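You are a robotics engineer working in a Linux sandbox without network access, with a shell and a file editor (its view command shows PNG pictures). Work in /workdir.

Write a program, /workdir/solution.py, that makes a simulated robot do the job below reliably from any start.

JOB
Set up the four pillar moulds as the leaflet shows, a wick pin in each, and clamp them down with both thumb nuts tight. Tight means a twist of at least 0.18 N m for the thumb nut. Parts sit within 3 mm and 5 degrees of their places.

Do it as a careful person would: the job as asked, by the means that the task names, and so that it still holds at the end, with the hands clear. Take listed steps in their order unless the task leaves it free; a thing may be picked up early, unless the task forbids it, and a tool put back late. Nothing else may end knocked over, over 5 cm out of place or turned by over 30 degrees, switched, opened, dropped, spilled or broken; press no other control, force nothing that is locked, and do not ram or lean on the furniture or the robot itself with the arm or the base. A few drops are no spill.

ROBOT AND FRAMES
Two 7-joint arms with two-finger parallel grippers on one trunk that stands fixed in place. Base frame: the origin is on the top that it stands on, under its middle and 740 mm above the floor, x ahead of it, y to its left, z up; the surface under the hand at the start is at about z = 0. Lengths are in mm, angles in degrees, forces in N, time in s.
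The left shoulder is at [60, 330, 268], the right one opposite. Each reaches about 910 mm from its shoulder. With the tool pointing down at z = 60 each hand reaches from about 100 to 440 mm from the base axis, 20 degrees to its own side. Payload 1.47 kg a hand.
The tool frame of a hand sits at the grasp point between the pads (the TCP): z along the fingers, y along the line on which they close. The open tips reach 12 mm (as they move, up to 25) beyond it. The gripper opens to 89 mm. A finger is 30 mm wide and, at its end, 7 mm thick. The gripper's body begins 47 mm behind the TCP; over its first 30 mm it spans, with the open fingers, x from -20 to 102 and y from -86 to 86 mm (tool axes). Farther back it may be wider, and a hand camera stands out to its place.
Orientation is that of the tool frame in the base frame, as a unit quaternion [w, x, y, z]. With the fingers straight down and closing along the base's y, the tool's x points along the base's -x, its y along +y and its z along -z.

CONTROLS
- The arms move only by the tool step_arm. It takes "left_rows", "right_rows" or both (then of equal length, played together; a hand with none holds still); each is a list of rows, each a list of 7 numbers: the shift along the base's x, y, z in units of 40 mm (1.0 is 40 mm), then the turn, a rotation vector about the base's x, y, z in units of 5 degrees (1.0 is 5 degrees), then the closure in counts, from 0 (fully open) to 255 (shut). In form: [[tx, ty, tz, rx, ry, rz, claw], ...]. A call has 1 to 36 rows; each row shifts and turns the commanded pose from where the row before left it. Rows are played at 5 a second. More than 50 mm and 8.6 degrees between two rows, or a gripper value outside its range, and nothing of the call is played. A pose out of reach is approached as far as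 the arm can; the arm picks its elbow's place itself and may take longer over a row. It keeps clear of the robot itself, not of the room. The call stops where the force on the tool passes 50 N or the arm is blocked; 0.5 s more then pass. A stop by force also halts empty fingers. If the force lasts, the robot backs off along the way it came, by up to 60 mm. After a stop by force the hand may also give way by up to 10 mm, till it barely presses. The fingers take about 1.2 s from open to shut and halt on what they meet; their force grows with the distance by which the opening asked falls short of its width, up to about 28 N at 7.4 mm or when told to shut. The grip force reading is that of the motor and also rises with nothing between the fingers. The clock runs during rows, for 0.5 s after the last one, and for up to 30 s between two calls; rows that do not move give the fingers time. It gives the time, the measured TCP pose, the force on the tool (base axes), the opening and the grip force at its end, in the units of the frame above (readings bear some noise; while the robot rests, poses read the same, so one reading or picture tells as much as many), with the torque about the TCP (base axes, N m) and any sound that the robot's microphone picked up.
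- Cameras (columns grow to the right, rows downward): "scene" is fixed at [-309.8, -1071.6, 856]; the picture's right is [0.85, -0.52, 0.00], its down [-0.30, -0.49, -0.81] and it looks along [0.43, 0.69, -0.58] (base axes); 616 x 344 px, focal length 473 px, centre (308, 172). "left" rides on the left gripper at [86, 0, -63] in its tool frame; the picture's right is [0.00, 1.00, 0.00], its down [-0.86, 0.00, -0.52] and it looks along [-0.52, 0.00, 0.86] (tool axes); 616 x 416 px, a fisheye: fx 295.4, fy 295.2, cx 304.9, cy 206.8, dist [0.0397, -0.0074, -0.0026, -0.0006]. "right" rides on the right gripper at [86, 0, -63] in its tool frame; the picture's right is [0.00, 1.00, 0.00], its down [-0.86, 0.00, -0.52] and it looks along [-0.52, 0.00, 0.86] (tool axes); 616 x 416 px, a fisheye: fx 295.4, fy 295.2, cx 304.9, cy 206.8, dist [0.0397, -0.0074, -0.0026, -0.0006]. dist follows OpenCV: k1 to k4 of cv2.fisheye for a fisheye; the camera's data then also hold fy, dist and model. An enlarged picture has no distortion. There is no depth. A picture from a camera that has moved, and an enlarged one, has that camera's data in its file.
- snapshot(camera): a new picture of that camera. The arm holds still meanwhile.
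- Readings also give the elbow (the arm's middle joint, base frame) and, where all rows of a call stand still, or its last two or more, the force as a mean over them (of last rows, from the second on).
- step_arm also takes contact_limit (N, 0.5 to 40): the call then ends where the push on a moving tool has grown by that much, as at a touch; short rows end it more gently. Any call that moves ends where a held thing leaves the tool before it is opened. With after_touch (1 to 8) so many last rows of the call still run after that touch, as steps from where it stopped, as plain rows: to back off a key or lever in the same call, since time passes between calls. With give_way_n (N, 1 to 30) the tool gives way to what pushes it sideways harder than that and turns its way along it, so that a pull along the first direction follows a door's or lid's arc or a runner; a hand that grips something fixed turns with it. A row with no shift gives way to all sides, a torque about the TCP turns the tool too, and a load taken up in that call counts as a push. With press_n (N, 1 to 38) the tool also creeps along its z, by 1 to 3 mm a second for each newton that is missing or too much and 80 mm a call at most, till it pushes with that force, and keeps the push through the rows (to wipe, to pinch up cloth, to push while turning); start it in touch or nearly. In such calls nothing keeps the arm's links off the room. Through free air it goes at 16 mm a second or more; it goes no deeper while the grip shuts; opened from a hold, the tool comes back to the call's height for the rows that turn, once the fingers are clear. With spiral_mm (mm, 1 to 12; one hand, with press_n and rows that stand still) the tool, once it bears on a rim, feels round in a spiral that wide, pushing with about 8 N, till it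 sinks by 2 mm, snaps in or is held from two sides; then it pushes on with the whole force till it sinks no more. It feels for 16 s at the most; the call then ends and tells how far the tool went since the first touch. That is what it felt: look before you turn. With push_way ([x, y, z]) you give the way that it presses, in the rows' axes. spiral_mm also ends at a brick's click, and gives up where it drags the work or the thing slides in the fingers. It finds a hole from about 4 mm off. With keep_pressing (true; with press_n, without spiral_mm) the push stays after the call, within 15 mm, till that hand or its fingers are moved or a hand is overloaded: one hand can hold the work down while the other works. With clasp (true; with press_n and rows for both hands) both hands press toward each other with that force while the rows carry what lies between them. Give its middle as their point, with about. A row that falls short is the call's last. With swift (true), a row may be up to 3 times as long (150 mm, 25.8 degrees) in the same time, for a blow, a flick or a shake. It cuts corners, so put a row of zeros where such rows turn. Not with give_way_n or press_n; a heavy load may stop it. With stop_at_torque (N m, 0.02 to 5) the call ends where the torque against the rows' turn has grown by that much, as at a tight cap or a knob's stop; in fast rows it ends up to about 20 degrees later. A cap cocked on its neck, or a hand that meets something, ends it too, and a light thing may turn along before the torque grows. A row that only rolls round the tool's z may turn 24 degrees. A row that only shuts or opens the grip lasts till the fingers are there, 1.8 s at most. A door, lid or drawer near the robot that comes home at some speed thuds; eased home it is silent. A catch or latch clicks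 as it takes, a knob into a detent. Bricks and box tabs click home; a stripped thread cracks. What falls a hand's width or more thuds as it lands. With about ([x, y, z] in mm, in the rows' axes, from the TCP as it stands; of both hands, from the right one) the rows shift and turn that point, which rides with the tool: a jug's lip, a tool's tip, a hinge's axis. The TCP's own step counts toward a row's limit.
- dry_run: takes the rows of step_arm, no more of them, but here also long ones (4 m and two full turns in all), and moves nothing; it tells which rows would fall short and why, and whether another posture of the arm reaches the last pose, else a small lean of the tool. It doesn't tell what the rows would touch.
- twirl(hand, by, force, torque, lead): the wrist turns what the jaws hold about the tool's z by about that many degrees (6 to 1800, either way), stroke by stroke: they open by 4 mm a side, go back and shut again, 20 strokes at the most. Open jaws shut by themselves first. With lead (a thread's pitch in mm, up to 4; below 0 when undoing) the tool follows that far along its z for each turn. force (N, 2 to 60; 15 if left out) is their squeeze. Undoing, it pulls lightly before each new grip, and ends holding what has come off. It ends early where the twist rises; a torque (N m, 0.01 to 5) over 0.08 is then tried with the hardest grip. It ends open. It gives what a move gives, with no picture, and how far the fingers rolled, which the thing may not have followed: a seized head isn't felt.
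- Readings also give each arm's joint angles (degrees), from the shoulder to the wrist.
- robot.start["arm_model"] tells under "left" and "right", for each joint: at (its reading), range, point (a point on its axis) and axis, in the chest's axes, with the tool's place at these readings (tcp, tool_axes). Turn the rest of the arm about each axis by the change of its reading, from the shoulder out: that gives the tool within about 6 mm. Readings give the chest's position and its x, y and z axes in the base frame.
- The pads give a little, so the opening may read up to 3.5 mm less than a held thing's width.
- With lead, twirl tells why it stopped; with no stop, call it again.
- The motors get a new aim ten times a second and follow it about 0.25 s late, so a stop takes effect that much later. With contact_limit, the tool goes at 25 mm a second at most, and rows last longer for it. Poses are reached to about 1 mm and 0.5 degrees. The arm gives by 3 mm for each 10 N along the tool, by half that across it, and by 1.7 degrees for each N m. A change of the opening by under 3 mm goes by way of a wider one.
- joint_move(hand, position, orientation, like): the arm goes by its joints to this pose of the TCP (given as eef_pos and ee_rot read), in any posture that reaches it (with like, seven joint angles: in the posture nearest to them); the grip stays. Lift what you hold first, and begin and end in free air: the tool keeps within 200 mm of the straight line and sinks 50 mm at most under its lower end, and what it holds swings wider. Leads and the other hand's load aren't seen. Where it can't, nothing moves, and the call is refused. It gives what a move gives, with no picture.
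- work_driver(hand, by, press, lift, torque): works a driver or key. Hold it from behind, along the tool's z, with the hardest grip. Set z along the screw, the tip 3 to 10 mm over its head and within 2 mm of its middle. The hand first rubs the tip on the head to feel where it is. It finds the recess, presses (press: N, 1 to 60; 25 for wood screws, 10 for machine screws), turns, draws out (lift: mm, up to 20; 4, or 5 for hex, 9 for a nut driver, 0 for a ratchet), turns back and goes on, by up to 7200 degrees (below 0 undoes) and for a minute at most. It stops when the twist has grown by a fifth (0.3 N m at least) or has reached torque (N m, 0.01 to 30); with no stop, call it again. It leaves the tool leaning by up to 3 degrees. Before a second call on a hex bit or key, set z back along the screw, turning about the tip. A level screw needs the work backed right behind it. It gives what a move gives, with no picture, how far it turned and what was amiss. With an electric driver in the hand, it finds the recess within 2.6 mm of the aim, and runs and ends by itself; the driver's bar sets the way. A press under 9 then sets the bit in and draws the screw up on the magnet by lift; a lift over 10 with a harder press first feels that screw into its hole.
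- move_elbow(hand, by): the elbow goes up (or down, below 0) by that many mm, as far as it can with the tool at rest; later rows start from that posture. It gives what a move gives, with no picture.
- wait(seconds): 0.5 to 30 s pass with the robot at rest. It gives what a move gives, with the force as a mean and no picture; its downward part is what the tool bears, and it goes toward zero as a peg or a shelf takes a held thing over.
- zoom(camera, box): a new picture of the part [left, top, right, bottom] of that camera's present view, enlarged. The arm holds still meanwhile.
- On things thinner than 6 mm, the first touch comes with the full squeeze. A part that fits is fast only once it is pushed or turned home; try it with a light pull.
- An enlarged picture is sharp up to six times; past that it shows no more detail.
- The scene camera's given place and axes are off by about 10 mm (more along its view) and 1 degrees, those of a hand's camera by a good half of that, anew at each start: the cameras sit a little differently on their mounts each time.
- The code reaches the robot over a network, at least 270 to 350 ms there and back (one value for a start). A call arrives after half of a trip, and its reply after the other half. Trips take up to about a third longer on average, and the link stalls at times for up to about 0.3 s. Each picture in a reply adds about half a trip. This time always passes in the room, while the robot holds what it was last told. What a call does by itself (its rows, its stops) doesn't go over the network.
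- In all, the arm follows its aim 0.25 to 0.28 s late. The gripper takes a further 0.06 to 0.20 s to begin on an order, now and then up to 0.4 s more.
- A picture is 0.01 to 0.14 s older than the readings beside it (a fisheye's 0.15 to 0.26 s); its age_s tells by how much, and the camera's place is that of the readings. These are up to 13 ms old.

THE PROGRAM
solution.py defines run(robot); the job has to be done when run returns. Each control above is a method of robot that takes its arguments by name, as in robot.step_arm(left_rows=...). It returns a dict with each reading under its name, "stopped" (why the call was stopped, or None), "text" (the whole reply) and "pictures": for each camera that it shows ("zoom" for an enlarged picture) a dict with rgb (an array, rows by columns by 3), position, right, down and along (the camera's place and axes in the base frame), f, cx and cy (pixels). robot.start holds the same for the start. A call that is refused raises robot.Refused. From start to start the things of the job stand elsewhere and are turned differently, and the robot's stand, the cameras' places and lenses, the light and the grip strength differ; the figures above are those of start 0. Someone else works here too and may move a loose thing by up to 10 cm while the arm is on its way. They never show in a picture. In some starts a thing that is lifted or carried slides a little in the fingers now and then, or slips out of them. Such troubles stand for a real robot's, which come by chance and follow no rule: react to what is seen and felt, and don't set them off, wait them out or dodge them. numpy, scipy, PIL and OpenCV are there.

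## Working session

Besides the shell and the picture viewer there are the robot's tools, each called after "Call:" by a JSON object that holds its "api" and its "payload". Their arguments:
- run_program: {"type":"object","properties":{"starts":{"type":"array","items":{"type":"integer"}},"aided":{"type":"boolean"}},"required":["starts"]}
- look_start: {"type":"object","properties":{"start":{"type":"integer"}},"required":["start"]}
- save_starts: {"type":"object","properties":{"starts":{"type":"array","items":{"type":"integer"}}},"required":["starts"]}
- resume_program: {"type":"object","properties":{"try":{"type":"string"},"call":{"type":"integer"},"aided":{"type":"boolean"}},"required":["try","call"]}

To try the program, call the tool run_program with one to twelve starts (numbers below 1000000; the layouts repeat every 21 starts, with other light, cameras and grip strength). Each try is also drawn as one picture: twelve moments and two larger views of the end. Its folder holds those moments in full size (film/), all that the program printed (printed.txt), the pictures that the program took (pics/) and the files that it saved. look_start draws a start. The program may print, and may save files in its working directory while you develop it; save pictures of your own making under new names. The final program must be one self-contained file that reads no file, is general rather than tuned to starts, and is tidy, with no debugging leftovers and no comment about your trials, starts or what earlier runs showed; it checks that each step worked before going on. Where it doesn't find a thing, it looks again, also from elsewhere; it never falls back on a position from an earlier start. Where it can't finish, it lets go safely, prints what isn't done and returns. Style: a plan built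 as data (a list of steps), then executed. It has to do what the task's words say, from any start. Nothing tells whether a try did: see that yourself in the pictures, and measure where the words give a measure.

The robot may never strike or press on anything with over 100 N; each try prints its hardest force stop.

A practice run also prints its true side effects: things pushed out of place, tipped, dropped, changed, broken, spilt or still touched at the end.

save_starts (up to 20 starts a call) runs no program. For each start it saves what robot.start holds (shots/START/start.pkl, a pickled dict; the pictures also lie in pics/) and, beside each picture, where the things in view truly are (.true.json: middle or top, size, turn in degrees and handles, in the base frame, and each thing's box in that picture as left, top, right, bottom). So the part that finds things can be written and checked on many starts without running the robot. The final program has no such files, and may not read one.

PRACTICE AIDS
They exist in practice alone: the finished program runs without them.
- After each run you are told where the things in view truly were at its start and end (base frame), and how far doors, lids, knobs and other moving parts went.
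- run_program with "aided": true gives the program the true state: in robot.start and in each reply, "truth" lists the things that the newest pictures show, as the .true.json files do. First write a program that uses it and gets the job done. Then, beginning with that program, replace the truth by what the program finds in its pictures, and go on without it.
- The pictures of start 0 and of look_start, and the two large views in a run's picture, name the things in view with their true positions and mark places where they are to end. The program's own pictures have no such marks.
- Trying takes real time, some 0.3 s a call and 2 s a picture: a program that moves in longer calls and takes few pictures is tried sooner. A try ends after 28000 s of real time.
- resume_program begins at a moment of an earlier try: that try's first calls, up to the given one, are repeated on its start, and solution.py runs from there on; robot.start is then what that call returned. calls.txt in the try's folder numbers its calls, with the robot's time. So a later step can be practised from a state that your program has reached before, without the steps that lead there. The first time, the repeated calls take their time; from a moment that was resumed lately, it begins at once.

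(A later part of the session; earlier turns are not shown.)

Call:
{"api": "run_program", "payload": {"starts": [201,202,203,204,205,206,207,208,209,210,211,212]}}

```text
start 201: the program ran to its end; ended at 1044 s after 522 calls; force stops 0; side effects: none; picture: runs/035_start201/film.png
truly, at the start (base frame, mm): mould base plate middle [399.0, 123.0, 70.0], turned -92.0 degrees; red mould foot middle [631.0, 345.0, 10.0], turned 93.0 degrees; wick pin middle [402.0, -78.0, 50.0], turned -88.0 degrees; widest mould tube middle [602.0, 468.0, 45.0], turned 164.0 degrees; red centring cap middle [192.0, -179.0, 7.0], turned 59.0 degrees; yellow mould foot middle [160.0, 423.0, 10.0], turned -171.0 degrees; wick pin middle [471.0, -99.0, 50.0], turned -115.0 degrees; wide mould tube middle [390.0, 462.0, 45.0], turned -161.0 degrees; yellow centring cap middle [234.0, -272.0, 7.0], turned 7.0 degrees; green mould foot middle [307.0, 347.0, 10.0], turned 111.0 degrees; wick pin middle [474.0, -182.0, 50.0], turned -82.0 degrees; slim mould tube middle [310.0, 443.0, 45.0], turned -81.0 degrees; green centring cap middle [564.0, -210.0, 7.0], turned 108.0 degrees; blue mould foot middle [85.0, 167.0, 10.0], turned -16.0 degrees; wick pin middle [442.0, -259.0, 50.0], turned -67.0 degrees; slimmest mould tube middle [256.0, 23.0, 45.0], turned -11.0 degrees
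truly, at the end (base frame, mm): mould base plate middle [399.0, 123.0, 70.0], turned -92.0 degrees; red mould foot middle [631.0, 345.0, 10.0], turned 93.0 degrees; wick pin middle [402.0, -78.0, 50.0], turned -88.0 degrees; widest mould tube middle [602.0, 468.0, 45.0], turned 164.0 degrees; red centring cap middle [192.0, -179.0, 7.0], turned 59.0 degrees; yellow mould foot middle [160.0, 423.0, 10.0], turned -171.0 degrees; wick pin middle [471.0, -99.0, 50.0], turned -115.0 degrees; wide mould tube middle [390.0, 462.0, 45.0], turned -161.0 degrees; yellow centring cap middle [234.0, -272.0, 7.0], turned 7.0 degrees; green mould foot middle [307.0, 347.0, 10.0], turned 111.0 degrees; wick pin middle [474.0, -182.0, 50.0], turned -82.0 degrees; slim mould tube middle [310.0, 443.0, 45.0], turned -81.0 degrees; green centring cap middle [336.0, 75.0, 16.0], turned 69.0 degrees; blue mould foot middle [85.0, 167.0, 10.0], turned -16.0 degrees; wick pin middle [442.0, -259.0, 50.0], turned -67.0 degrees; slimmest mould tube middle [256.0, 23.0, 45.0], turned -11.0 degrees
Not done: set in the foot of the red mould; set in the foot of the yellow mould; set in the foot of the green mould; set in the foot of the blue mould; set in the pin of the red mould; set in the pin of the yellow mould; set in the pin of the green mould; set in the pin of the blue mould; set in the tube of the red mould; set in the tube of the yellow mould; set in the tube of the green mould; set in the tube of the blue mould; set in the cap of the red mould; set in the cap of the yellow mould; set in the cap of the green mould; set in the cap of the blue mould; set in the bar; screw on the nut at the red end; run down the nut at the red end; screw on the nut at the blue end; run down the nut at the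 blue end; tighten the nut at the red end; tighten the nut at the blue end.

start 202: the program ran to its end; ended at 538 s after 249 calls; force stops 0; side effects: none; picture: runs/035_start202/film.png
truly, at the start (base frame, mm): mould base plate middle [327.0, 131.0, 70.0], turned 85.0 degrees; red mould foot middle [283.0, 544.0, 10.0], turned -147.0 degrees; wick pin middle [339.0, -99.0, 50.0], turned -60.0 degrees; widest mould tube middle [314.0, 364.0, 45.0], turned -51.0 degrees; red centring cap middle [291.0, -271.0, 7.0], turned 48.0 degrees; yellow mould foot middle [597.0, 423.0, 10.0], turned 18.0 degrees; wick pin middle [272.0, -94.0, 50.0], turned -63.0 degrees; wide mould tube middle [573.0, 510.0, 45.0], turned 123.0 degrees; yellow centring cap middle [165.0, 85.0, 7.0], turned -158.0 degrees; green mould foot middle [191.0, 168.0, 10.0], turned -117.0 degrees; wick pin middle [349.0, -152.0, 50.0], turned -100.0 degrees; slim mould tube middle [405.0, 440.0, 45.0], turned -110.0 degrees; green centring cap middle [454.0, -149.0, 7.0], turned 96.0 degrees; blue mould foot middle [203.0, 363.0, 10.0], turned -39.0 degrees; wick pin middle [434.0, -63.0, 50.0], turned -99.0 degrees; slimmest mould tube middle [243.0, 437.0, 45.0], turned 11.0 degrees
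truly, at the end (base frame, mm): mould base plate middle [327.0, 131.0, 70.0], turned 85.0 degrees; red mould foot middle [283.0, 544.0, 10.0], turned -147.0 degrees; widest mould tube middle [314.0, 364.0, 45.0], turned -51.0 degrees; red centring cap middle [291.0, -271.0, 7.0], turned 48.0 degrees; yellow mould foot middle [597.0, 423.0, 10.0], turned 18.0 degrees; wide mould tube middle [573.0, 510.0, 45.0], turned 123.0 degrees; yellow centring cap middle [165.0, 85.0, 7.0], turned -158.0 degrees; green mould foot middle [191.0, 168.0, 10.0], turned -117.0 degrees; wick pin middle [349.0, -152.0, 50.0], turned -100.0 degrees; slim mould tube middle [405.0, 440.0, 45.0], turned -110.0 degrees; green centring cap middle [454.0, -149.0, 7.0], turned 96.0 degrees; blue mould foot middle [203.0, 363.0, 10.0], turned -39.0 degrees; wick pin middle [434.0, -63.0, 50.0], turned -99.0 degrees; slimmest mould tube middle [243.0, 437.0, 45.0], turned 11.0 degrees; blue centring cap middle [517.0, -223.0, 7.0], turned -24.0 degrees; clamp bar middle [438.0, 163.0, 21.0], turned -91.0 degrees
Stopped: list index out of range.
Not done: set in the foot of the red mould; set in the foot of the yellow mould; set in the foot of the green mould; set in the foot of the blue mould; set in the pin of the red mould; set in the pin of the yellow mould; set in the pin of the green mould; set in the pin of the blue mould; set in the tube of the red mould; set in the tube of the yellow mould; set in the tube of the green mould; set in the tube of the blue mould; set in the cap of the red mould; set in the cap of the yellow mould; set in the cap of the green mould; set in the cap of the blue mould; set in the bar; screw on the nut at the red end; run down the nut at the red end; screw on the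 nut at the blue end; run down the nut at the blue end; tighten the nut at the red end; tighten the nut at the blue end.

start 203: the program ran to its end; ended at 1363 s after 664 calls; force stops 0; side effects: none; picture: runs/035_start203/film.png
truly, at the start (base frame, mm): mould base plate middle [328.0, 174.0, 70.0], turned -88.0 degrees; red mould foot middle [517.0, 527.0, 10.0], turned -176.0 degrees; wick pin middle [277.0, -105.0, 50.0], turned -68.0 degrees; widest mould tube middle [283.0, 457.0, 45.0], turned -125.0 degrees; red centring cap middle [388.0, -301.0, 7.0], turned 126.0 degrees; yellow mould foot middle [84.0, 191.0, 10.0], turned 7.0 degrees; wick pin middle [407.0, -113.0, 50.0], turned -62.0 degrees; wide mould tube middle [208.0, 289.0, 45.0], turned -166.0 degrees; yellow centring cap middle [199.0, 171.0, 7.0], turned -173.0 degrees; green mould foot middle [304.0, 568.0, 10.0], turned 96.0 degrees; wick pin middle [442.0, -30.0, 50.0], turned -58.0 degrees; slim mould tube middle [140.0, 456.0, 45.0], turned 124.0 degrees; green centring cap middle [503.0, -236.0, 7.0], turned 76.0 degrees; blue mould foot middle [186.0, 519.0, 10.0], turned 9.0 degrees; wick pin middle [414.0, -181.0, 50.0], turned -98.0 degrees; slimmest mould tube middle [123.0, 96.0, 45.0], turned -4.0 degrees
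truly, at the end (base frame, mm): mould base plate middle [328.0, 174.0, 70.0], turned -88.0 degrees; red mould foot middle [517.0, 527.0, 10.0], turned -176.0 degrees; wick pin middle [277.0, -105.0, 50.0], turned -68.0 degrees; widest mould tube middle [264.0, 447.0, 45.0], turned -125.0 degrees; red centring cap middle [388.0, -301.0, 7.0], turned 126.0 degrees; yellow mould foot middle [282.0, -229.0, 10.0], turned -86.0 degrees; wick pin middle [407.0, -113.0, 50.0], turned -62.0 degrees; wide mould tube middle [208.0, 289.0, 45.0], turned -166.0 degrees; yellow centring cap middle [199.0, 171.0, 7.0], turned -173.0 degrees; wick pin middle [442.0, -30.0, 50.0], turned -58.0 degrees; slim mould tube middle [140.0, 456.0, 45.0], turned 124.0 degrees; green centring cap middle [503.0, -236.0, 7.0], turned 76.0 degrees; blue mould foot middle [186.0, 519.0, 10.0], turned 9.0 degrees; wick pin middle [414.0, -181.0, 50.0], turned -98.0 degrees; slimmest mould tube middle [123.0, 96.0, 45.0], turned -4.0 degrees; blue centring cap middle [147.0, -92.0, 7.0], turned -176.0 degrees
Not done: set in the foot of the red mould; set in the foot of the yellow mould; set in the foot of the green mould; set in the foot of the blue mould; set in the pin of the red mould; set in the pin of the yellow mould; set in the pin of the green mould; set in the pin of the blue mould; set in the tube of the red mould; set in the tube of the yellow mould; set in the tube of the green mould; set in the tube of the blue mould; set in the cap of the red mould; set in the cap of the yellow mould; set in the cap of the green mould; set in the cap of the blue mould; set in the bar; screw on the nut at the red end; run down the nut at the red end; screw on the nut at the blue end; run down the nut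 at the blue end; tighten the nut at the red end; tighten the nut at the blue end.

start 204: the program ran to its end; ended at 1209 s after 580 calls; force stops 0; side effects: none; picture: runs/035_start204/film.png
truly, at the start (base frame, mm): mould base plate middle [388.0, 119.0, 70.0], turned -90.0 degrees; red mould foot middle [201.0, 512.0, 10.0], turned -80.0 degrees; wick pin middle [463.0, -77.0, 50.0], turned -115.0 degrees; widest mould tube middle [283.0, 411.0, 45.0], turned 98.0 degrees; red centring cap middle [274.0, -261.0, 7.0], turned 142.0 degrees; yellow mould foot middle [198.0, 274.0, 10.0], turned 139.0 degrees; wick pin middle [409.0, -112.0, 50.0], turned -65.0 degrees; wide mould tube middle [489.0, 435.0, 45.0], turned 73.0 degrees; yellow centring cap middle [313.0, -118.0, 7.0], turned 15.0 degrees; green mould foot middle [258.0, 4.0, 10.0], turned -154.0 degrees; wick pin middle [462.0, -172.0, 50.0], turned -99.0 degrees; slim mould tube middle [640.0, 344.0, 45.0], turned -90.0 degrees; green centring cap middle [368.0, -230.0, 7.0], turned -137.0 degrees; blue mould foot middle [594.0, 458.0, 10.0], turned 16.0 degrees; wick pin middle [445.0, -244.0, 50.0], turned -81.0 degrees; slimmest mould tube middle [271.0, 176.0, 45.0], turned 51.0 degrees
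truly, at the end (base frame, mm): mould base plate middle [388.0, 119.0, 70.0], turned -90.0 degrees; red mould foot middle [201.0, 512.0, 10.0], turned -80.0 degrees; wick pin middle [463.0, -77.0, 50.0], turned -115.0 degrees; widest mould tube middle [283.0, 411.0, 45.0], turned 98.0 degrees; red centring cap middle [389.0, 385.0, 7.0], turned 9.0 degrees; yellow mould foot middle [198.0, 274.0, 10.0], turned 139.0 degrees; wick pin middle [409.0, -112.0, 50.0], turned -65.0 degrees; wide mould tube middle [489.0, 435.0, 45.0], turned 73.0 degrees; yellow centring cap middle [313.0, -118.0, 7.0], turned 15.0 degrees; green mould foot middle [258.0, 4.0, 10.0], turned -154.0 degrees; wick pin middle [462.0, -172.0, 50.0], turned -99.0 degrees; slim mould tube middle [463.0, 268.0, 45.0], turned -127.0 degrees; green centring cap middle [368.0, -230.0, 7.0], turned -137.0 degrees; blue mould foot middle [594.0, 458.0, 10.0], turned 16.0 degrees; wick pin middle [445.0, -244.0, 50.0], turned -81.0 degrees; slimmest mould tube middle [271.0, 176.0, 45.0], turned 51.0 degrees
Not done: set in the foot of the red mould; set in the foot of the yellow mould; set in the foot of the green mould; set in the foot of the blue mould; set in the pin of the red mould; set in the pin of the yellow mould; set in the pin of the green mould; set in the pin of the blue mould; set in the tube of the red mould; set in the tube of the yellow mould; set in the tube of the green mould; set in the tube of the blue mould; set in the cap of the red mould; set in the cap of the yellow mould; set in the cap of the green mould; set in the cap of the blue mould; set in the bar; screw on the nut at the red end; run down the nut at the red end; screw on the nut at the blue end; run down the nut at the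 blue end; tighten the nut at the red end; tighten the nut at the blue end.

start 205: the program ran to its end; ended at 1787 s after 918 calls; force stops 0; side effects: none; picture: runs/035_start205/film.png
truly, at the start (base frame, mm): mould base plate middle [376.0, 129.0, 70.0], turned -90.0 degrees; red mould foot middle [380.0, 362.0, 10.0], turned 7.0 degrees; wick pin middle [456.0, -138.0, 50.0], turned -82.0 degrees; widest mould tube middle [645.0, 366.0, 45.0], turned -49.0 degrees; red centring cap middle [280.0, -134.0, 7.0], turned -62.0 degrees; yellow mould foot middle [282.0, 515.0, 10.0], turned -12.0 degrees; wick pin middle [441.0, -228.0, 50.0], turned -83.0 degrees; wide mould tube middle [185.0, 363.0, 45.0], turned -59.0 degrees; yellow centring cap middle [659.0, -188.0, 7.0], turned -166.0 degrees; green mould foot middle [139.0, 51.0, 10.0], turned -38.0 degrees; wick pin middle [497.0, -100.0, 50.0], turned -98.0 degrees; slim mould tube middle [295.0, 407.0, 45.0], turned -16.0 degrees; green centring cap middle [277.0, -15.0, 7.0], turned -76.0 degrees; blue mould foot middle [247.0, 173.0, 10.0], turned -90.0 degrees; wick pin middle [514.0, -210.0, 50.0], turned -67.0 degrees; slimmest mould tube middle [252.0, 288.0, 45.0], turned -34.0 degrees
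truly, at the end (base frame, mm): mould base plate middle [376.0, 129.0, 70.0], turned -90.0 degrees; red mould foot middle [377.0, 228.0, 21.0], turned -14.0 degrees; widest mould tube middle [377.0, 228.0, 65.0], turned -68.0 degrees; red centring cap middle [376.0, 228.0, 110.0], turned -14.0 degrees; yellow mould foot middle [376.0, 155.0, 20.0], turned 8.0 degrees; wide mould tube middle [375.0, 155.0, 65.0], turned -129.0 degrees; yellow centring cap middle [375.0, 156.0, 109.0], turned -127.0 degrees; green mould foot middle [375.0, 87.0, 20.0], turned 2.0 degrees; slim mould tube middle [375.0, 88.0, 65.0], turned -86.0 degrees; green centring cap middle [314.0, 40.0, 16.0], turned 84.0 degrees; blue mould foot middle [375.0, 25.0, 20.0], turned -50.0 degrees; slimmest mould tube middle [375.0, 25.0, 65.0], turned -75.0 degrees; blue centring cap middle [207.0, -225.0, 7.0], turned -56.0 degrees; clamp bar middle [474.0, 122.0, 21.0], turned 82.0 degrees; thumb nut middle [460.0, 364.0, 9.0], turned 131.0 degrees; thumb nut middle [131.0, -231.0, 9.0], turned -176.0 degrees
set in the cap of the green mould: the green cap staged
Stopped: the green cap is nowhere to be seen.
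Not done: set in the cap of the green mould; set in the cap of the blue mould; set in the bar; screw on the nut at the red end; run down the nut at the red end; screw on the nut at the blue end; run down the nut at the blue end; tighten the nut at the red end; tighten the nut at the blue end.

start 206: the program ran to its end; ended at 1221 s after 696 calls; force stops 0; side effects: none; picture: runs/035_start206/film.png
truly, at the start (base frame, mm): mould base plate middle [374.0, 147.0, 70.0], turned -92.0 degrees; red mould foot middle [365.0, 496.0, 10.0], turned -116.0 degrees; wick pin middle [404.0, -152.0, 50.0], turned -62.0 degrees; widest mould tube middle [477.0, 391.0, 45.0], turned 115.0 degrees; red centring cap middle [310.0, -143.0, 7.0], turned -21.0 degrees; yellow mould foot middle [177.0, 157.0, 10.0], turned -142.0 degrees; wick pin middle [431.0, -227.0, 50.0], turned -78.0 degrees; wide mould tube middle [519.0, 467.0, 45.0], turned 68.0 degrees; yellow centring cap middle [170.0, -66.0, 7.0], turned 147.0 degrees; green mould foot middle [598.0, 399.0, 10.0], turned -34.0 degrees; wick pin middle [444.0, -98.0, 50.0], turned -60.0 degrees; slim mould tube middle [375.0, 374.0, 45.0], turned 84.0 degrees; green centring cap middle [288.0, -323.0, 7.0], turned -140.0 degrees; blue mould foot middle [198.0, 290.0, 10.0], turned 77.0 degrees; wick pin middle [552.0, -197.0, 50.0], turned -64.0 degrees; slimmest mould tube middle [387.0, -90.0, 45.0], turned 97.0 degrees
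truly, at the end (base frame, mm): mould base plate middle [374.0, 147.0, 70.0], turned -92.0 degrees; red mould foot middle [378.0, 246.0, 21.0], turned -139.0 degrees; wick pin middle [373.0, 107.0, 65.0], turned -42.0 degrees; widest mould tube middle [379.0, 247.0, 65.0], turned 93.0 degrees; red centring cap middle [379.0, 249.0, 109.0], turned 28.0 degrees; yellow mould foot middle [375.0, 174.0, 20.0], turned -153.0 degrees; wide mould tube middle [375.0, 174.0, 65.0], turned 15.0 degrees; yellow centring cap middle [376.0, 174.0, 109.0], turned 134.0 degrees; green mould foot middle [373.0, 106.0, 20.0], turned -87.0 degrees; wick pin middle [376.0, 173.0, 65.0], turned -32.0 degrees; slim mould tube middle [373.0, 106.0, 65.0], turned 36.0 degrees; green centring cap middle [373.0, 105.0, 109.0], turned -83.0 degrees; blue mould foot middle [371.0, 43.0, 20.0], turned 154.0 degrees; wick pin middle [371.0, 43.0, 65.0], turned -26.0 degrees; slimmest mould tube middle [371.0, 43.0, 65.0], turned 114.0 degrees; blue centring cap middle [246.0, -98.0, 19.0], turned 150.0 degrees
set in the cap of the yellow mould: the left arm did not get through (stopped in row 7 (left hand): the held thing left the tool; the commanded pose is now the measured one)
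Stopped: list index out of range.
Not done: set in the cap of the blue mould; set in the bar; screw on the nut at the red end; run down the nut at the red end; screw on the nut at the blue end; run down the nut at the blue end; tighten the nut at the red end; tighten the nut at the blue end.

start 207: the program ran to its end; ended at 2247 s after 1023 calls; force stops 0; side effects: none; picture: runs/035_start207/film.png
truly, at the start (base frame, mm): mould base plate middle [387.0, 89.0, 70.0], turned -87.0 degrees; red mould foot middle [270.0, 241.0, 10.0], turned -93.0 degrees; wick pin middle [370.0, -148.0, 50.0], turned -118.0 degrees; widest mould tube middle [402.0, 334.0, 45.0], turned 49.0 degrees; red centring cap middle [250.0, -121.0, 7.0], turned 115.0 degrees; yellow mould foot middle [162.0, 267.0, 10.0], turned -58.0 degrees; wick pin middle [422.0, -236.0, 50.0], turned -77.0 degrees; wide mould tube middle [533.0, 462.0, 45.0], turned -135.0 degrees; yellow centring cap middle [286.0, 26.0, 7.0], turned -105.0 degrees; green mould foot middle [277.0, 159.0, 10.0], turned 54.0 degrees; wick pin middle [455.0, -165.0, 50.0], turned -78.0 degrees; slim mould tube middle [497.0, 389.0, 45.0], turned 12.0 degrees; green centring cap middle [642.0, -217.0, 7.0], turned -164.0 degrees; blue mould foot middle [255.0, 515.0, 10.0], turned 6.0 degrees; wick pin middle [483.0, -89.0, 50.0], turned -70.0 degrees; slimmest mould tube middle [95.0, 125.0, 45.0], turned -15.0 degrees
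truly, at the end (base frame, mm): mould base plate middle [386.0, 89.0, 70.0], turned -87.0 degrees; red mould foot middle [382.0, 189.0, 20.0], turned -93.0 degrees; widest mould tube middle [382.0, 190.0, 65.0], turned 23.0 degrees; red centring cap middle [383.0, 190.0, 109.0], turned 168.0 degrees; yellow mould foot middle [386.0, 115.0, 20.0], turned -113.0 degrees; wide mould tube middle [386.0, 115.0, 65.0], turned -168.0 degrees; yellow centring cap middle [386.0, 116.0, 109.0], turned -1.0 degrees; green mould foot middle [389.0, 47.0, 20.0], turned 37.0 degrees; slim mould tube middle [389.0, 47.0, 65.0], turned -46.0 degrees; green centring cap middle [389.0, 47.0, 109.0], turned -111.0 degrees; blue mould foot middle [392.0, -15.0, 20.0], turned -80.0 degrees; slimmest mould tube middle [392.0, -16.0, 65.0], turned 37.0 degrees; blue centring cap middle [392.0, -16.0, 109.0], turned -10.0 degrees; clamp bar middle [386.0, 89.0, 123.0], turned -87.0 degrees; thumb nut middle [393.0, -61.0, 138.0], turned -89.0 degrees; thumb nut middle [379.0, 239.0, 138.0], turned 107.0 degrees
set in the pin of the blue mould: the pin does not sit well in the fingers
set in the cap of the yellow mould: the yellow cap staged
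set in the cap of the yellow mould: the yellow cap dragged
screw on the nut at the red end: dropped on purpose
The moulds are set up and clamped.

start 208: the program ran to its end; ended at 2674 s after 1281 calls; force stops 0; side effects: none; picture: runs/035_start208/film.png
truly, at the start (base frame, mm): mould base plate middle [332.0, 47.0, 70.0], turned -102.0 degrees; red mould foot middle [384.0, 313.0, 10.0], turned 178.0 degrees; wick pin middle [413.0, -225.0, 50.0], turned -88.0 degrees; widest mould tube middle [594.0, 312.0, 45.0], turned 86.0 degrees; red centring cap middle [334.0, -302.0, 7.0], turned -43.0 degrees; yellow mould foot middle [488.0, 380.0, 10.0], turned -162.0 degrees; wick pin middle [345.0, -219.0, 50.0], turned -104.0 degrees; wide mould tube middle [255.0, 346.0, 45.0], turned 73.0 degrees; yellow centring cap middle [528.0, -340.0, 7.0], turned -20.0 degrees; green mould foot middle [164.0, 132.0, 10.0], turned -122.0 degrees; wick pin middle [495.0, -244.0, 50.0], turned -98.0 degrees; slim mould tube middle [480.0, 285.0, 45.0], turned -64.0 degrees; green centring cap middle [238.0, -261.0, 7.0], turned -99.0 degrees; blue mould foot middle [135.0, 246.0, 10.0], turned -19.0 degrees; wick pin middle [438.0, -346.0, 50.0], turned -90.0 degrees; slimmest mould tube middle [453.0, 218.0, 45.0], turned 35.0 degrees
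truly, at the end (base frame, mm): mould base plate middle [332.0, 47.0, 70.0], turned -102.0 degrees; red mould foot middle [352.0, 145.0, 20.0], turned 167.0 degrees; wick pin middle [352.0, 144.0, 65.0], turned -58.0 degrees; widest mould tube middle [352.0, 144.0, 65.0], turned 65.0 degrees; red centring cap middle [353.0, 144.0, 109.0], turned -77.0 degrees; yellow mould foot middle [337.0, 73.0, 20.0], turned -163.0 degrees; wide mould tube middle [336.0, 73.0, 65.0], turned 31.0 degrees; yellow centring cap middle [337.0, 72.0, 109.0], turned 48.0 degrees; green mould foot middle [323.0, 7.0, 20.0], turned -113.0 degrees; slim mould tube middle [323.0, 7.0, 65.0], turned -106.0 degrees; green centring cap middle [323.0, 6.0, 109.0], turned -71.0 degrees; blue mould foot middle [311.0, -54.0, 20.0], turned 89.0 degrees; slimmest mould tube middle [311.0, -53.0, 65.0], turned 3.0 degrees; blue centring cap middle [311.0, -53.0, 109.0], turned 31.0 degrees; clamp bar middle [332.0, 48.0, 123.0], turned -102.0 degrees; thumb nut middle [301.0, -100.0, 138.0], turned -175.0 degrees
set in the cap of the red mould: dropped on purpose
set in the cap of the red mould: the red cap is not where it was
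set in the cap of the blue mould: dropped on purpose
set in the cap of the blue mould: the blue cap is not where it was
set in the cap of the blue mould: the right arm did not get through (stopped in row 1 (right hand): the held thing left the tool; the commanded pose is now the measured one)
The moulds are set up and clamped.

start 209: the program ran to its end; ended at 2595 s after 1281 calls; force stops 0; side effects: none; picture: runs/035_start209/film.png
truly, at the start (base frame, mm): mould base plate middle [379.0, -83.0, 70.0], turned -93.0 degrees; red mould foot middle [133.0, 217.0, 10.0], turned 57.0 degrees; wick pin middle [430.0, -304.0, 50.0], turned -68.0 degrees; widest mould tube middle [468.0, 156.0, 45.0], turned -112.0 degrees; red centring cap middle [239.0, -423.0, 7.0], turned 52.0 degrees; yellow mould foot middle [379.0, 232.0, 10.0], turned -67.0 degrees; wick pin middle [366.0, -418.0, 50.0], turned -72.0 degrees; wide mould tube middle [577.0, 174.0, 45.0], turned 18.0 degrees; yellow centring cap middle [401.0, -520.0, 7.0], turned 136.0 degrees; green mould foot middle [142.0, 123.0, 10.0], turned -8.0 degrees; wick pin middle [494.0, -318.0, 50.0], turned -59.0 degrees; slim mould tube middle [575.0, 272.0, 45.0], turned 46.0 degrees; green centring cap middle [180.0, -142.0, 7.0], turned -137.0 degrees; blue mould foot middle [226.0, 286.0, 10.0], turned 133.0 degrees; wick pin middle [454.0, -404.0, 50.0], turned -64.0 degrees; slimmest mould tube middle [309.0, 124.0, 45.0], turned -99.0 degrees
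truly, at the end (base frame, mm): mould base plate middle [379.0, -83.0, 70.0], turned -93.0 degrees; red mould foot middle [385.0, 17.0, 20.0], turned 64.0 degrees; widest mould tube middle [385.0, 17.0, 65.0], turned -116.0 degrees; red centring cap middle [386.0, 17.0, 109.0], turned 45.0 degrees; yellow mould foot middle [380.0, -58.0, 20.0], turned -94.0 degrees; wick pin middle [385.0, 17.0, 65.0], turned -20.0 degrees; wide mould tube middle [380.0, -58.0, 65.0], turned -12.0 degrees; yellow centring cap middle [380.0, -59.0, 109.0], turned -157.0 degrees; green mould foot middle [377.0, -125.0, 20.0], turned 7.0 degrees; slim mould tube middle [377.0, -125.0, 65.0], turned -9.0 degrees; green centring cap middle [377.0, -125.0, 109.0], turned -159.0 degrees; blue mould foot middle [373.0, -187.0, 20.0], turned -124.0 degrees; slimmest mould tube middle [373.0, -188.0, 65.0], turned -131.0 degrees; blue centring cap middle [373.0, -188.0, 109.0], turned 92.0 degrees; clamp bar middle [379.0, -83.0, 123.0], turned -93.0 degrees; thumb nut middle [369.0, -233.0, 138.0], turned 115.0 degrees
set in the foot of the yellow mould: the left arm did not get through (stopped in row 8 (left hand): the held thing left the tool; the commanded pose is now the measured one)
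set in the tube of the green mould: dropped on purpose
screw on the nut at the red end: dropped on purpose
screw on the nut at the red end: the left arm did not get through (it fell short)
The moulds are set up and clamped.

start 210: the program ran to its end; ended at 1272 s after 617 calls; force stops 0; side effects: none; picture: runs/035_start210/film.png
truly, at the start (base frame, mm): mould base plate middle [339.0, -93.0, 70.0], turned -94.0 degrees; red mould foot middle [330.0, 151.0, 10.0], turned 29.0 degrees; wick pin middle [387.0, -320.0, 50.0], turned -115.0 degrees; widest mould tube middle [207.0, -9.0, 45.0], turned -134.0 degrees; red centring cap middle [270.0, -345.0, 7.0], turned -76.0 degrees; yellow mould foot middle [81.0, 74.0, 10.0], turned -163.0 degrees; wick pin middle [324.0, -435.0, 50.0], turned -62.0 degrees; wide mould tube middle [617.0, 164.0, 45.0], turned 18.0 degrees; yellow centring cap middle [108.0, -14.0, 7.0], turned 128.0 degrees; green mould foot middle [39.0, -122.0, 10.0], turned -9.0 degrees; wick pin middle [357.0, -393.0, 50.0], turned -94.0 degrees; slim mould tube middle [302.0, 283.0, 45.0], turned 84.0 degrees; green centring cap middle [489.0, -492.0, 7.0], turned -104.0 degrees; blue mould foot middle [87.0, 190.0, 10.0], turned -133.0 degrees; wick pin middle [433.0, -428.0, 50.0], turned -112.0 degrees; slimmest mould tube middle [500.0, 80.0, 45.0], turned 27.0 degrees
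truly, at the end (base frame, mm): mould base plate middle [339.0, -93.0, 70.0], turned -94.0 degrees; red mould foot middle [344.0, 7.0, 20.0], turned 15.0 degrees; wick pin middle [435.0, -53.0, 35.0], turned -43.0 degrees; widest mould tube middle [207.0, -9.0, 45.0], turned -134.0 degrees; red centring cap middle [270.0, -345.0, 7.0], turned -76.0 degrees; yellow mould foot middle [341.0, -67.0, 20.0], turned -137.0 degrees; wick pin middle [324.0, -435.0, 50.0], turned -62.0 degrees; wide mould tube middle [617.0, 164.0, 45.0], turned 18.0 degrees; yellow centring cap middle [108.0, -14.0, 7.0], turned 128.0 degrees; green mould foot middle [336.0, -134.0, 20.0], turned -73.0 degrees; wick pin middle [357.0, -393.0, 50.0], turned -94.0 degrees; slim mould tube middle [302.0, 283.0, 45.0], turned 84.0 degrees; green centring cap middle [489.0, -492.0, 7.0], turned -104.0 degrees; blue mould foot middle [332.0, -196.0, 21.0], turned 44.0 degrees; wick pin middle [433.0, -428.0, 50.0], turned -112.0 degrees; slimmest mould tube middle [500.0, 80.0, 45.0], turned 27.0 degrees
set in the pin of the red mould: dropped on purpose
Stopped: the pin is nowhere to be seen.
Not done: set in the pin of the red mould; set in the pin of the yellow mould; set in the pin of the green mould; set in the pin of the blue mould; set in the tube of the red mould; set in the tube of the yellow mould; set in the tube of the green mould; set in the tube of the blue mould; set in the cap of the red mould; set in the cap of the yellow mould; set in the cap of the green mould; set in the cap of the blue mould; set in the bar; screw on the nut at the red end; run down the nut at the red end; screw on the nut at the blue end; run down the nut at the blue end; tighten the nut at the red end; tighten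 the nut at the blue end.

start 211: the program ran to its end; ended at 2226 s after 1094 calls; force stops 0; side effects: none; picture: runs/035_start211/film.png
truly, at the start (base frame, mm): mould base plate middle [394.0, 106.0, 70.0], turned -96.0 degrees; red mould foot middle [454.0, 351.0, 10.0], turned 176.0 degrees; wick pin middle [389.0, -92.0, 50.0], turned -90.0 degrees; widest mould tube middle [526.0, 352.0, 45.0], turned -85.0 degrees; red centring cap middle [292.0, -189.0, 7.0], turned -53.0 degrees; yellow mould foot middle [214.0, 350.0, 10.0], turned -87.0 degrees; wick pin middle [424.0, -184.0, 50.0], turned -59.0 degrees; wide mould tube middle [426.0, 457.0, 45.0], turned -36.0 degrees; yellow centring cap middle [276.0, 112.0, 7.0], turned -71.0 degrees; green mould foot middle [367.0, 347.0, 10.0], turned -36.0 degrees; wick pin middle [503.0, -122.0, 50.0], turned -119.0 degrees; slim mould tube middle [70.0, 227.0, 45.0], turned 177.0 degrees; green centring cap middle [262.0, 16.0, 7.0], turned -146.0 degrees; blue mould foot middle [351.0, 453.0, 10.0], turned -27.0 degrees; wick pin middle [511.0, -178.0, 50.0], turned -61.0 degrees; slimmest mould tube middle [236.0, 184.0, 45.0], turned 78.0 degrees
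truly, at the end (base frame, mm): mould base plate middle [394.0, 106.0, 70.0], turned -96.0 degrees; widest mould tube middle [405.0, 206.0, 65.0], turned -111.0 degrees; red centring cap middle [405.0, 206.0, 109.0], turned -9.0 degrees; yellow mould foot middle [397.0, 132.0, 20.0], turned 175.0 degrees; green mould foot middle [389.0, 64.0, 20.0], turned -92.0 degrees; slim mould tube middle [389.0, 64.0, 65.0], turned -159.0 degrees; green centring cap middle [389.0, 64.0, 109.0], turned -122.0 degrees; blue mould foot middle [384.0, 2.0, 20.0], turned -116.0 degrees; slimmest mould tube middle [384.0, 2.0, 65.0], turned -69.0 degrees; blue centring cap middle [384.0, 2.0, 109.0], turned 69.0 degrees; clamp bar middle [394.0, 106.0, 123.0], turned -96.0 degrees; thumb nut middle [410.0, 255.0, 138.0], turned -16.0 degrees; thumb nut middle [378.0, -43.0, 138.0], turned -132.0 degrees; grooved post middle [149.0, -544.0, 84.0], turned -90.0 degrees; small red candle middle [269.0, 610.0, 47.0], turned -90.0 degrees; yellow glass pane middle [309.0, -549.0, 69.0], turned 0.0 degrees
set in the foot of the green mould: dropped on purpose
set in the foot of the green mould: the green foot is not where it was
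set in the tube of the blue mould: dropped on purpose
The moulds are set up and clamped.

start 212: the program ran to its end; ended at 2164 s after 1031 calls; force stops 0; side effects: none; picture: runs/035_start212/film.png
truly, at the start (base frame, mm): mould base plate middle [252.0, 67.0, 70.0], turned -90.0 degrees; wick pin middle [262.0, -205.0, 50.0], turned -74.0 degrees; widest mould tube middle [471.0, 347.0, 45.0], turned -61.0 degrees; red centring cap middle [132.0, 114.0, 7.0], turned 63.0 degrees; yellow mould foot middle [179.0, 356.0, 10.0], turned 6.0 degrees; wick pin middle [341.0, -198.0, 50.0], turned -112.0 degrees; wide mould tube middle [298.0, 311.0, 45.0], turned -158.0 degrees; yellow centring cap middle [131.0, -64.0, 7.0], turned 112.0 degrees; green mould foot middle [22.0, 225.0, 10.0], turned -32.0 degrees; wick pin middle [389.0, -131.0, 50.0], turned -102.0 degrees; slim mould tube middle [369.0, 401.0, 45.0], turned -58.0 degrees; green centring cap middle [218.0, -279.0, 7.0], turned -107.0 degrees; blue mould foot middle [438.0, 273.0, 10.0], turned 96.0 degrees; wick pin middle [341.0, -259.0, 50.0], turned -58.0 degrees; slimmest mould tube middle [161.0, 261.0, 45.0], turned 104.0 degrees; blue centring cap middle [434.0, -285.0, 7.0], turned 64.0 degrees
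truly, at the end (base frame, mm): mould base plate middle [252.0, 68.0, 70.0], turned -90.0 degrees; red mould foot middle [251.0, 167.0, 20.0], turned 157.0 degrees; widest mould tube middle [251.0, 167.0, 65.0], turned -101.0 degrees; red centring cap middle [250.0, 167.0, 109.0], turned 93.0 degrees; yellow mould foot middle [252.0, 94.0, 20.0], turned -94.0 degrees; wide mould tube middle [251.0, 94.0, 65.0], turned 162.0 degrees; yellow centring cap middle [251.0, 94.0, 109.0], turned -156.0 degrees; green mould foot middle [252.0, 25.0, 20.0], turned 8.0 degrees; slim mould tube middle [252.0, 25.0, 65.0], turned -138.0 degrees; green centring cap middle [252.0, 24.0, 109.0], turned -47.0 degrees; blue mould foot middle [253.0, -37.0, 20.0], turned 16.0 degrees; slimmest mould tube middle [253.0, -37.0, 65.0], turned 175.0 degrees; blue centring cap middle [253.0, -37.0, 109.0], turned 104.0 degrees; clamp bar middle [251.0, 67.0, 123.0], turned -89.0 degrees; thumb nut middle [250.0, 218.0, 138.0], turned -104.0 degrees; thumb nut middle [253.0, -82.0, 138.0], turned 62.0 degrees
set in the cap of the yellow mould: dropped on purpose
screw on the nut at the red end: dropped on purpose
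The moulds are set up and clamped.
```

```bash
cd /workdir; rm -rf runs/035*/pics/*; for s in 201 202 203 204 205 206 210; do echo "== $s"; awk '/STEP bench|TURNED|INJECT/{f=1} f' runs/035_start$s/log.txt | grep -v "^station\|^elbow\|^park\|^plate\|^likely\|^see\|^hold\|^swing\|^dry" | uniq -w48 | cut -c1-130 | head -48; done
```

```text
== 201
STEP bench green cap down lean call 123 t=240
== green cap right 149.19 0.0 -240.0 40.0 264.7 [ 29.  37. -39.  93.  51.  92.  35.] 
grip 44.5 21.6 [ 0.44 -0.06  1.22] [-0.5 -0.1  0.7] 
down [ 0.68 -0.26 -0.33] -0.32 [1.  0.  0.6] 
study green cap [ 345.72 -200.01   23.3 ] -79.74 90.26 0.96 1.0 [028]
== green cap right 51.75 0.0 -79.64 40.0 348.5 [ -16.  -16.   12.  154.   48.   64. -135.] 
grip 44.2 21.7 [ 0.06 -0.81 -0.44] [ 0.2  0.5 -0.4] 
down [ 0.18 -1.21  0.74] 5.0 [-0.6 -0.1  0.1] 
study green cap [ 346.06 -196.59   15.01] -70.26 179.15 0.98 1.0 [034]
TURNED green cap 180.0 True 179.15 
== green cap right 200.05 0.0 -140.0 0.0 429.8 [ 26. -23.  -1. 157.  -1.  46. -14.] 
grip 45.7 21.6 [0.37 0.95 0.17] [-0.3 -0.7  2.3] 
STAGED green cap [336.9   75.31  25.32] 
TROUBLE the green cap staged 
again ['green cap'] 
study green cap [335.77  75.97   9.4 ] -132.19 10.26 0.51 1.0 [043]
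study green cap [337.62  75.66   2.5 ] 0.01 2.79 0.51 1.0 [046]
study green cap [433.06 604.15  -1.12] 0.01 2.76 0.03 1.0 [049]
study green cap [513.67 577.08  17.81] 0.5 7.93 0.06 1.0 [052]
again ['green cap'] 
study green cap [428.42 581.84   1.56] 0.04 3.64 0.15 1.0 [071]
study green cap [506.86 617.68  13.05] -0.0 1.18 0.17 1.0 [074]
again ['green cap'] 
study green cap [330.69  53.53  28.48] 89.91 89.82 0.26 1.0 [091]
RESULT fail green cap the green cap is nowhere to be seen call 516 t=1023
== 202
STEP bench nut down lean call 122 t=248
== nut left 152.59 0.0 -170.0 40.0 280.1 [  3. -34. -39. 174.  36.  -5. -64.] 
grip 28.9 23.5 [-0.57  0.15  0.25] [0.3 0.2 0. ] 
down [-2.82 -0.19  0.91] 2.02 [-0.4 -0.3  0.6] 
study nut [165.26 -46.78   0.46] -90.15 0.37 0.9 1.0 [028]
== nut right 147.84 0.0 -120.0 40.0 402.9 [ 33.  12.  35. 122.  -1.  88.  10.] 
grip 28.4 23.7 [-0.35  0.23  0.12] [ 0.3 -0.8  0.1] 
down [ 1.88 -0.61 -1.69] 4.18 [-0.4  0.1 -0.1] 
study nut [167.25 -36.25  14.21] 29.64 90.1 0.83 1.0 [034]
study nut [167.27 -36.15  14.29] -60.88 87.36 0.81 1.0 [037]
TURNED nut 89.9 True 87.36 
CRASH Traceback (most recent call last):
  File "solution.py", line 2562, in run
    work(job, plan)
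    ~~~~^^^^^^^^^^^
  File "solution.py", line 2689, in work
    if mode and mode[0]=="bench": return bench(job,mode[1])
                                         ~~~~~^^^^^^^^^^^^^
  File "solution.py", line 2672, in bench
    if todo: todo=False; stage(job,part,what)
                         ~~~~~^^^^^^^^^^^^^^^
  File "solution.py", line 2653, in stage
    if 'lean' in what: to_edge(job,part)
                       ~~~~~~~^^^^^^^^^^
  File "solution.py", line 2636, in to_edge
    g=hands.approach(grasps(sc,part,None,(0,),hands.side)); job.take(g); arm=hands.arm; plate=sc.plate.pose; opts=[]
  File "solution.py", line 1787, in approach
    first = options[0].side
            ~~~~~~~^^^
IndexError: list index out of range
 
== 203
STEP bench yellow foot down lean call 111 t=225
== yellow foot left 154.37 0.0 30.0 40.0 262.1 [104. -34.  14. 165. -15.  82. -30.] 
grip 51.5 27.8 [ 0.48  0.37 -0.04] [ 0.  -0.5  0.2] 
down [ 0.4  -0.61 -1.08] -1.06 [-0.5  0.8  1.5] 
study yellow foot [469.94 435.43  26.53] -33.31 91.71 0.77 1.0 [028]
== yellow foot left 45.72 0.0 -120.33 30.0 341.6 [  0. -10.  -7. 150. -52.  32.  97.] 
grip 50.4 27.3 [ 0.62 -0.47  2.24] [0.6 0.  0.5] 
down [-0.32  1.22 -0.56] -0.69 [ 0.  -0.3  0.4] 
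study yellow foot [158.55  -7.14  25.42] 39.5 90.19 0.85 1.0 [034]
study yellow foot [158.71  -7.25  25.79] 39.39 90.27 0.86 1.0 [037]
TURNED yellow foot 89.81 True 90.27 
== yellow foot left 119.88 0.0 -230.23 20.0 531.7 [ 38. -27.  26. 156.  40.  52. -15.] 
grip 51.5 27.8 [-0.41  0.5   0.62] [ 0.1  1.2 -0.2] 
STAGED yellow foot [262.75 286.62  44.85] 
TROUBLE the yellow foot staged 
again ['yellow foot'] 
study yellow foot [243.86 306.67  26.65] 27.28 89.4 0.79 1.0 [046]
STEP regain yellow foot [252.99 310.73  26.75] 89.4 call 297 t=623
== yellow foot left 139.77 0.0 -156.28 22.25 637.3 [  8. -53. -29. 169.  -1.  66.  13.] 
grip 52.3 27.5 [ 0.85  0.39 -0.18] [-0.1  0.4  0.7] 
down [-0.24  0.09  0.36] 0.39 [ 0.  -0.3  0.7] 
study yellow foot [ 307.45 -183.43   25.63] 20.81 90.25 0.78 1.0 [052]
== yellow foot right 52.65 0.0 -69.77 43.97 726.9 [  70.  -17.  -68.  142.   19.   74. -107.] 
grip 51.1 27.2 [0.95 0.33 0.16] [ 0.2 -0.1  0.2] 
down [0.2  0.32 0.5 ] 1.04 [-0.5  0.4  0. ] 
RESULT ok yellow foot 1 
STEP bench red tube fall drag call 356 t=754
== red tube left 3.19 0.0 -240.0 0.0 776.0 [-34. -37.   5. 165.   4.  53. -93.] 
grip 47.5 27.1 [ 0.85 -0.34  2.08] [ 0.8 -0.2  0.5] 
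INJECT red tube [407.18 330.51  58.9 ] 10 20 0.0 
TROUBLE dropped on purpose 
again ['red tube'] 
study red tube [280.37 430.74  24.25] 144.67 89.74 0.8 1.0 [063]
FORCE red tube [317.08 404.71  24.45] 89.74 call 407 t=862
drag red tube left [-28.   0.   0.] -180.0 0.0 [-0.97 -0.33 -0.51] [ 0.2  0.  -0.3] 
dragged [-27.57  -0.33  -1.51] [ 1.3 -0.2  5. ] 
TROUBLE the red tube dragged 
again ['red tube'] 
study red tube [256.14 427.84  23.73] -30.91 90.32 0.8 1.0 [071]
STEP regain red tube [293.9  403.36  23.49] 90.32 call 449 t=946
== red tube left 54.08 0.0 -212.84 43.94 974.1 [ -43.  -34.  -19.  166.   32.   69. -100.] 
grip 47.5 27.2 [-0.23  0.38  0.67] [-0.1  0.6  0.2] 
down [-0.1  -0.84  0.21] 0.17 [ 0.5 -0.4 -0.2] 
RESULT ok red tube 2 
STEP bench nut lean drag call 472 t=1004
== nut left 0.64 0.0 -150.0 0.0 1014.6 [ 21. -21.  38. 149.  18.  49.  76.] 
grip 29.2 27.8 [ 0.3  -0.46  0.4 ] [-0.9  0.6  0.5] 
STAGED nut [278.41 176.54  25.3 ] 
== 204
STEP bench nut wheel drag call 121 t=247
== nut left 154.02 0.0 -230.0 40.0 282.0 [-17.   2.  19. 134. -30.  76. -32.] 
grip 26.6 27.5 [0.25 0.43 0.62] [ 0.7 -0.3 -0.1] 
down [0.78 0.04 0.43] 3.33 [-0.7  0.4  0.1] 
study nut [161.03 110.51  13.56] 77.49 88.69 0.79 1.0 [028]
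study nut [161.   110.55  13.49] -13.41 90.3 0.8 1.0 [031]
TURNED nut 88.69 True 90.3 
FORCE nut [152.76 112.19  13.44] 90.3 call 185 t=375
drag nut left [-14.    24.25   0.  ] -240.0 0.0 [ 0.56 -0.15 -0.71] [1.1 0.1 0.8] 
dragged [-12.34  22.45   3.19] [ 0.2 -0.3  5.5] 
TROUBLE the nut dragged 
again ['nut'] 
study nut [161.23 122.84  14.27] 175.57 88.96 0.84 1.0 [039]
STEP regain nut [152.91 123.96  14.42] 88.96 call 247 t=499
== nut left 53.04 0.0 -7.62 40.0 520.6 [100. -51.  14. 177. -32.  65. -62.] 
grip 26.9 27.8 [-0.23 -0.08  1.64] [-0.9  0.   0.5] 
down [-0.56  0.36 -0.16] -0.2 [-0.2 -0.1  0.2] 
RESULT ok nut 1 
STEP bench red cap down lean drag call 271 t=549
== red cap right 150.9 0.0 -130.0 40.0 586.5 [-29. -12.  58. 142.  -6.  82. -22.] 
grip 57.8 26.9 [-0.32  0.77 -0.23] [-0.4  0.4 -0.1] 
down [ 0.02 -0.18  0.47] 0.53 [-0.6  0.1  0.5] 
study red cap [ 510.97 -352.91   28.96] 0.0 90.23 0.99 1.0 [048]
== red cap right 55.26 0.0 -179.84 40.0 662.6 [-20.  42.  27.  77. -14. 105.   8.] 
grip 57.8 27.7 [0.85 0.59 0.47] [ 0.1 -0.6  0.7] 
down [  0.07  -0.53 -13.76] -13.77 [0.5 0.1 0. ] 
study red cap [ 295.44 -353.27   14.51] -120.3 179.39 0.99 1.0 [054]
TURNED red cap 180.0 True 179.39 
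== red cap right 201.16 0.0 30.0 0.0 741.7 [-23. -45.  20. 169.  17.  55. 132.] 
grip 58.1 27.1 [-0.5   0.65 -0.14] [-0.1 -0.4  1.4] 
STAGED red cap [327.4   29.42  24.21] 
TROUBLE the red cap staged 
again ['red cap'] 
study red cap [323.19  29.24  24.16] -148.22 158.51 0.88 1.0 [063]
FORCE red cap [325.76  29.22  17.64] 158.51 call 413 t=832
drag red cap left [-24.25  14.     0.  ] -30.0 0.0 [ 2.3  -1.04 -2.65] [ 0.  -0.8  0.7] 
dragged [-22.5   13.36 -10.85] [-0.6  0.2 -0.4] 
TROUBLE the red cap dragged 
again ['red cap'] 
study red cap [310.74  34.94  14.66] -180.0 179.04 0.93 1.0 [071]
STEP regain red cap [310.76  34.82   7.67] 179.04 call 472 t=968
== red cap left 161.34 0.0 0.0 40.0 999.8 [  47.   18.  -12.  113.   25.   86. -156.] 
grip 57.6 27.2 [ 0.23 -0.22  0.37] [ 0.3 -0.1 -0.5] 
down [ 0.4  -0.49 -0.23] -0.16 [-0.7 -0.2 -0.1] 
study red cap [433.8  354.99  29.52] 107.08 90.07 0.9 1.0 [077]
== red cap left 55.84 0.0 -40.05 40.0 1078.1 [-24.  25.  38. 108. -29.  93. 167.] 
grip 57.1 27.0 [ 0.31 -0.56  0.81] [-0.6 -0.2 -0.2] 
down [-1.35 -0.63 -0.89] 5.07 [ 1.3 -0.3 -0.7] 
== 205
TURNED green cap 180.0 True 179.73 
== green cap left 200.53 0.0 -220.0 0.0 1155.3 [ 47. -38.   6. 167.   4.  51.   9.] 
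grip 45.4 23.4 [ 0.19 -0.54 -1.14] [-0.1  0.5  1. ] 
STAGED green cap [314.56  38.74  26.3 ] 
TROUBLE the green cap staged 
again ['green cap'] 
study green cap [312.45  39.06  10.19] 158.48 11.91 0.52 1.0 [105]
study green cap [315.53  38.81   8.69] 0.31 18.13 0.53 0.99 [108]
again ['green cap'] 
study green cap [371.08  34.21  43.21] -29.85 91.12 0.27 0.94 [127]
study green cap [434.55 572.37   3.44] 0.09 6.14 0.22 1.0 [130]
study green cap [510.19 616.66  18.44] -0.95 15.23 0.19 1.0 [133]
again ['green cap'] 
study green cap [436.98 580.37  14.78] 0.03 3.36 0.18 1.0 [150]
CRASH Traceback (most recent call last):
  File "solution.py", line 2562, in run
    work(job, plan)
    ~~~~^^^^^^^^^^^
  File "solution.py", line 2691, in work
    _work(job,plan)
    ~~~~~^^^^^^^^^^
  File "solution.py", line 2523, in work
    job.recover(trouble)
    ~~~~~~~~~~~^^^^^^^^^
  File "solution.py", line 2205, in recover
    self.look_again()
    ~~~~~~~~~~~~~~~^^
  File "solution.py", line 2189, in look_again
    raise Stuck(f"the {self.lost[0]} is nowhere to be seen")
<run_path>.Stuck: the green cap is nowhere to be seen
 
== 206
TURNED blue cap 89.66 True 89.89 
CRASH Traceback (most recent call last):
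  File "solution.py", line 2562, in run
    work(job, plan)
    ~~~~^^^^^^^^^^^
  File "solution.py", line 2691, in work
    _work(job,plan)
    ~~~~~^^^^^^^^^^
  File "solution.py", line 2527, in work
    step.action(job, step.kind, step.place)
    ~~~~~~~~~~~^^^^^^^^^^^^^^^^^^^^^^^^^^^^
  File "solution.py", line 2403, in set_in
    part, seat = self.insert(kind, place)
                 ~~~~~~~~~~~^^^^^^^^^^^^^
  File "solution.py", line 2382, in insert
    drop = self.fetch(kind, place, self.seat(kind, place))
  File "solution.py", line 2660, in _staging
    what=STAGE.pop(0)[2]; stage(self,[p for p in self.loose() if p.kind==kind and p.colour in (None,colour)][0],what)
                          ~~~~~^^^^^^^^^^^^^^^^^^^^^^^^^^^^^^^^^^^^^^^^^^^^^^^^^^^^^^^^^^^^^^^^^^^^^^^^^^^^^^^^^^^^^^
  File "solution.py", line 2653, in stage
    if 'lean' in what: to_edge(job,part)
                       ~~~~~~~^^^^^^^^^^
  File "solution.py", line 2636, in to_edge
    g=hands.approach(grasps(sc,part,None,(0,),hands.side)); job.take(g); arm=hands.arm; plate=sc.plate.pose; opts=[]
  File "solution.py", line 1787, in approach
    first = options[0].side
            ~~~~~~~^^^
IndexError: list index out of range
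 
== 210
INJECT pin [376.2  -27.29  51.7 ] 16 22 0.0 
TROUBLE dropped on purpose 
again ['pin'] 
study pin [ 330.31 -211.06   44.08] -95.07 78.75 0.36 0.99 [050]
study pin [389.98 -69.71  51.99] 85.64 112.2 0.34 1.0 [053]
study pin [303.89 399.22  27.59] -1.2 19.23 0.36 1.0 [056]
again ['pin'] 
study pin [ 373.59 -257.74   34.78] -92.7 107.49 0.37 0.95 [075]
study pin [ 378.97 -217.02   22.96] -92.54 93.36 0.25 0.98 [078]
study pin [ 288.12 -195.41   60.05] 87.38 116.89 0.31 1.0 [081]
study pin [ 383.15 -150.25    9.59] -93.21 84.57 0.44 0.92 [084]
again ['pin'] 
study pin [391.22 -57.44  23.23] 85.14 96.54 0.38 0.99 [101]
study pin [390.78 -90.26  65.64] -92.85 119.67 0.3 1.0 [104]
study pin [411.39 -42.69  31.62] 0.0 0.6 0.31 1.0 [107]
CRASH Traceback (most recent call last):
  File "solution.py", line 2562, in run
    work(job, plan)
    ~~~~^^^^^^^^^^^
  File "solution.py", line 2691, in work
    _work(job,plan)
    ~~~~~^^^^^^^^^^
  File "solution.py", line 2523, in work
    job.recover(trouble)
    ~~~~~~~~~~~^^^^^^^^^
  File "solution.py", line 2205, in recover
    self.look_again()
    ~~~~~~~~~~~~~~~^^
  File "solution.py", line 2189, in look_again
    raise Stuck(f"the {self.lost[0]} is nowhere to be seen")
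<run_path>.Stuck: the pin is nowhere to be seen
 
```

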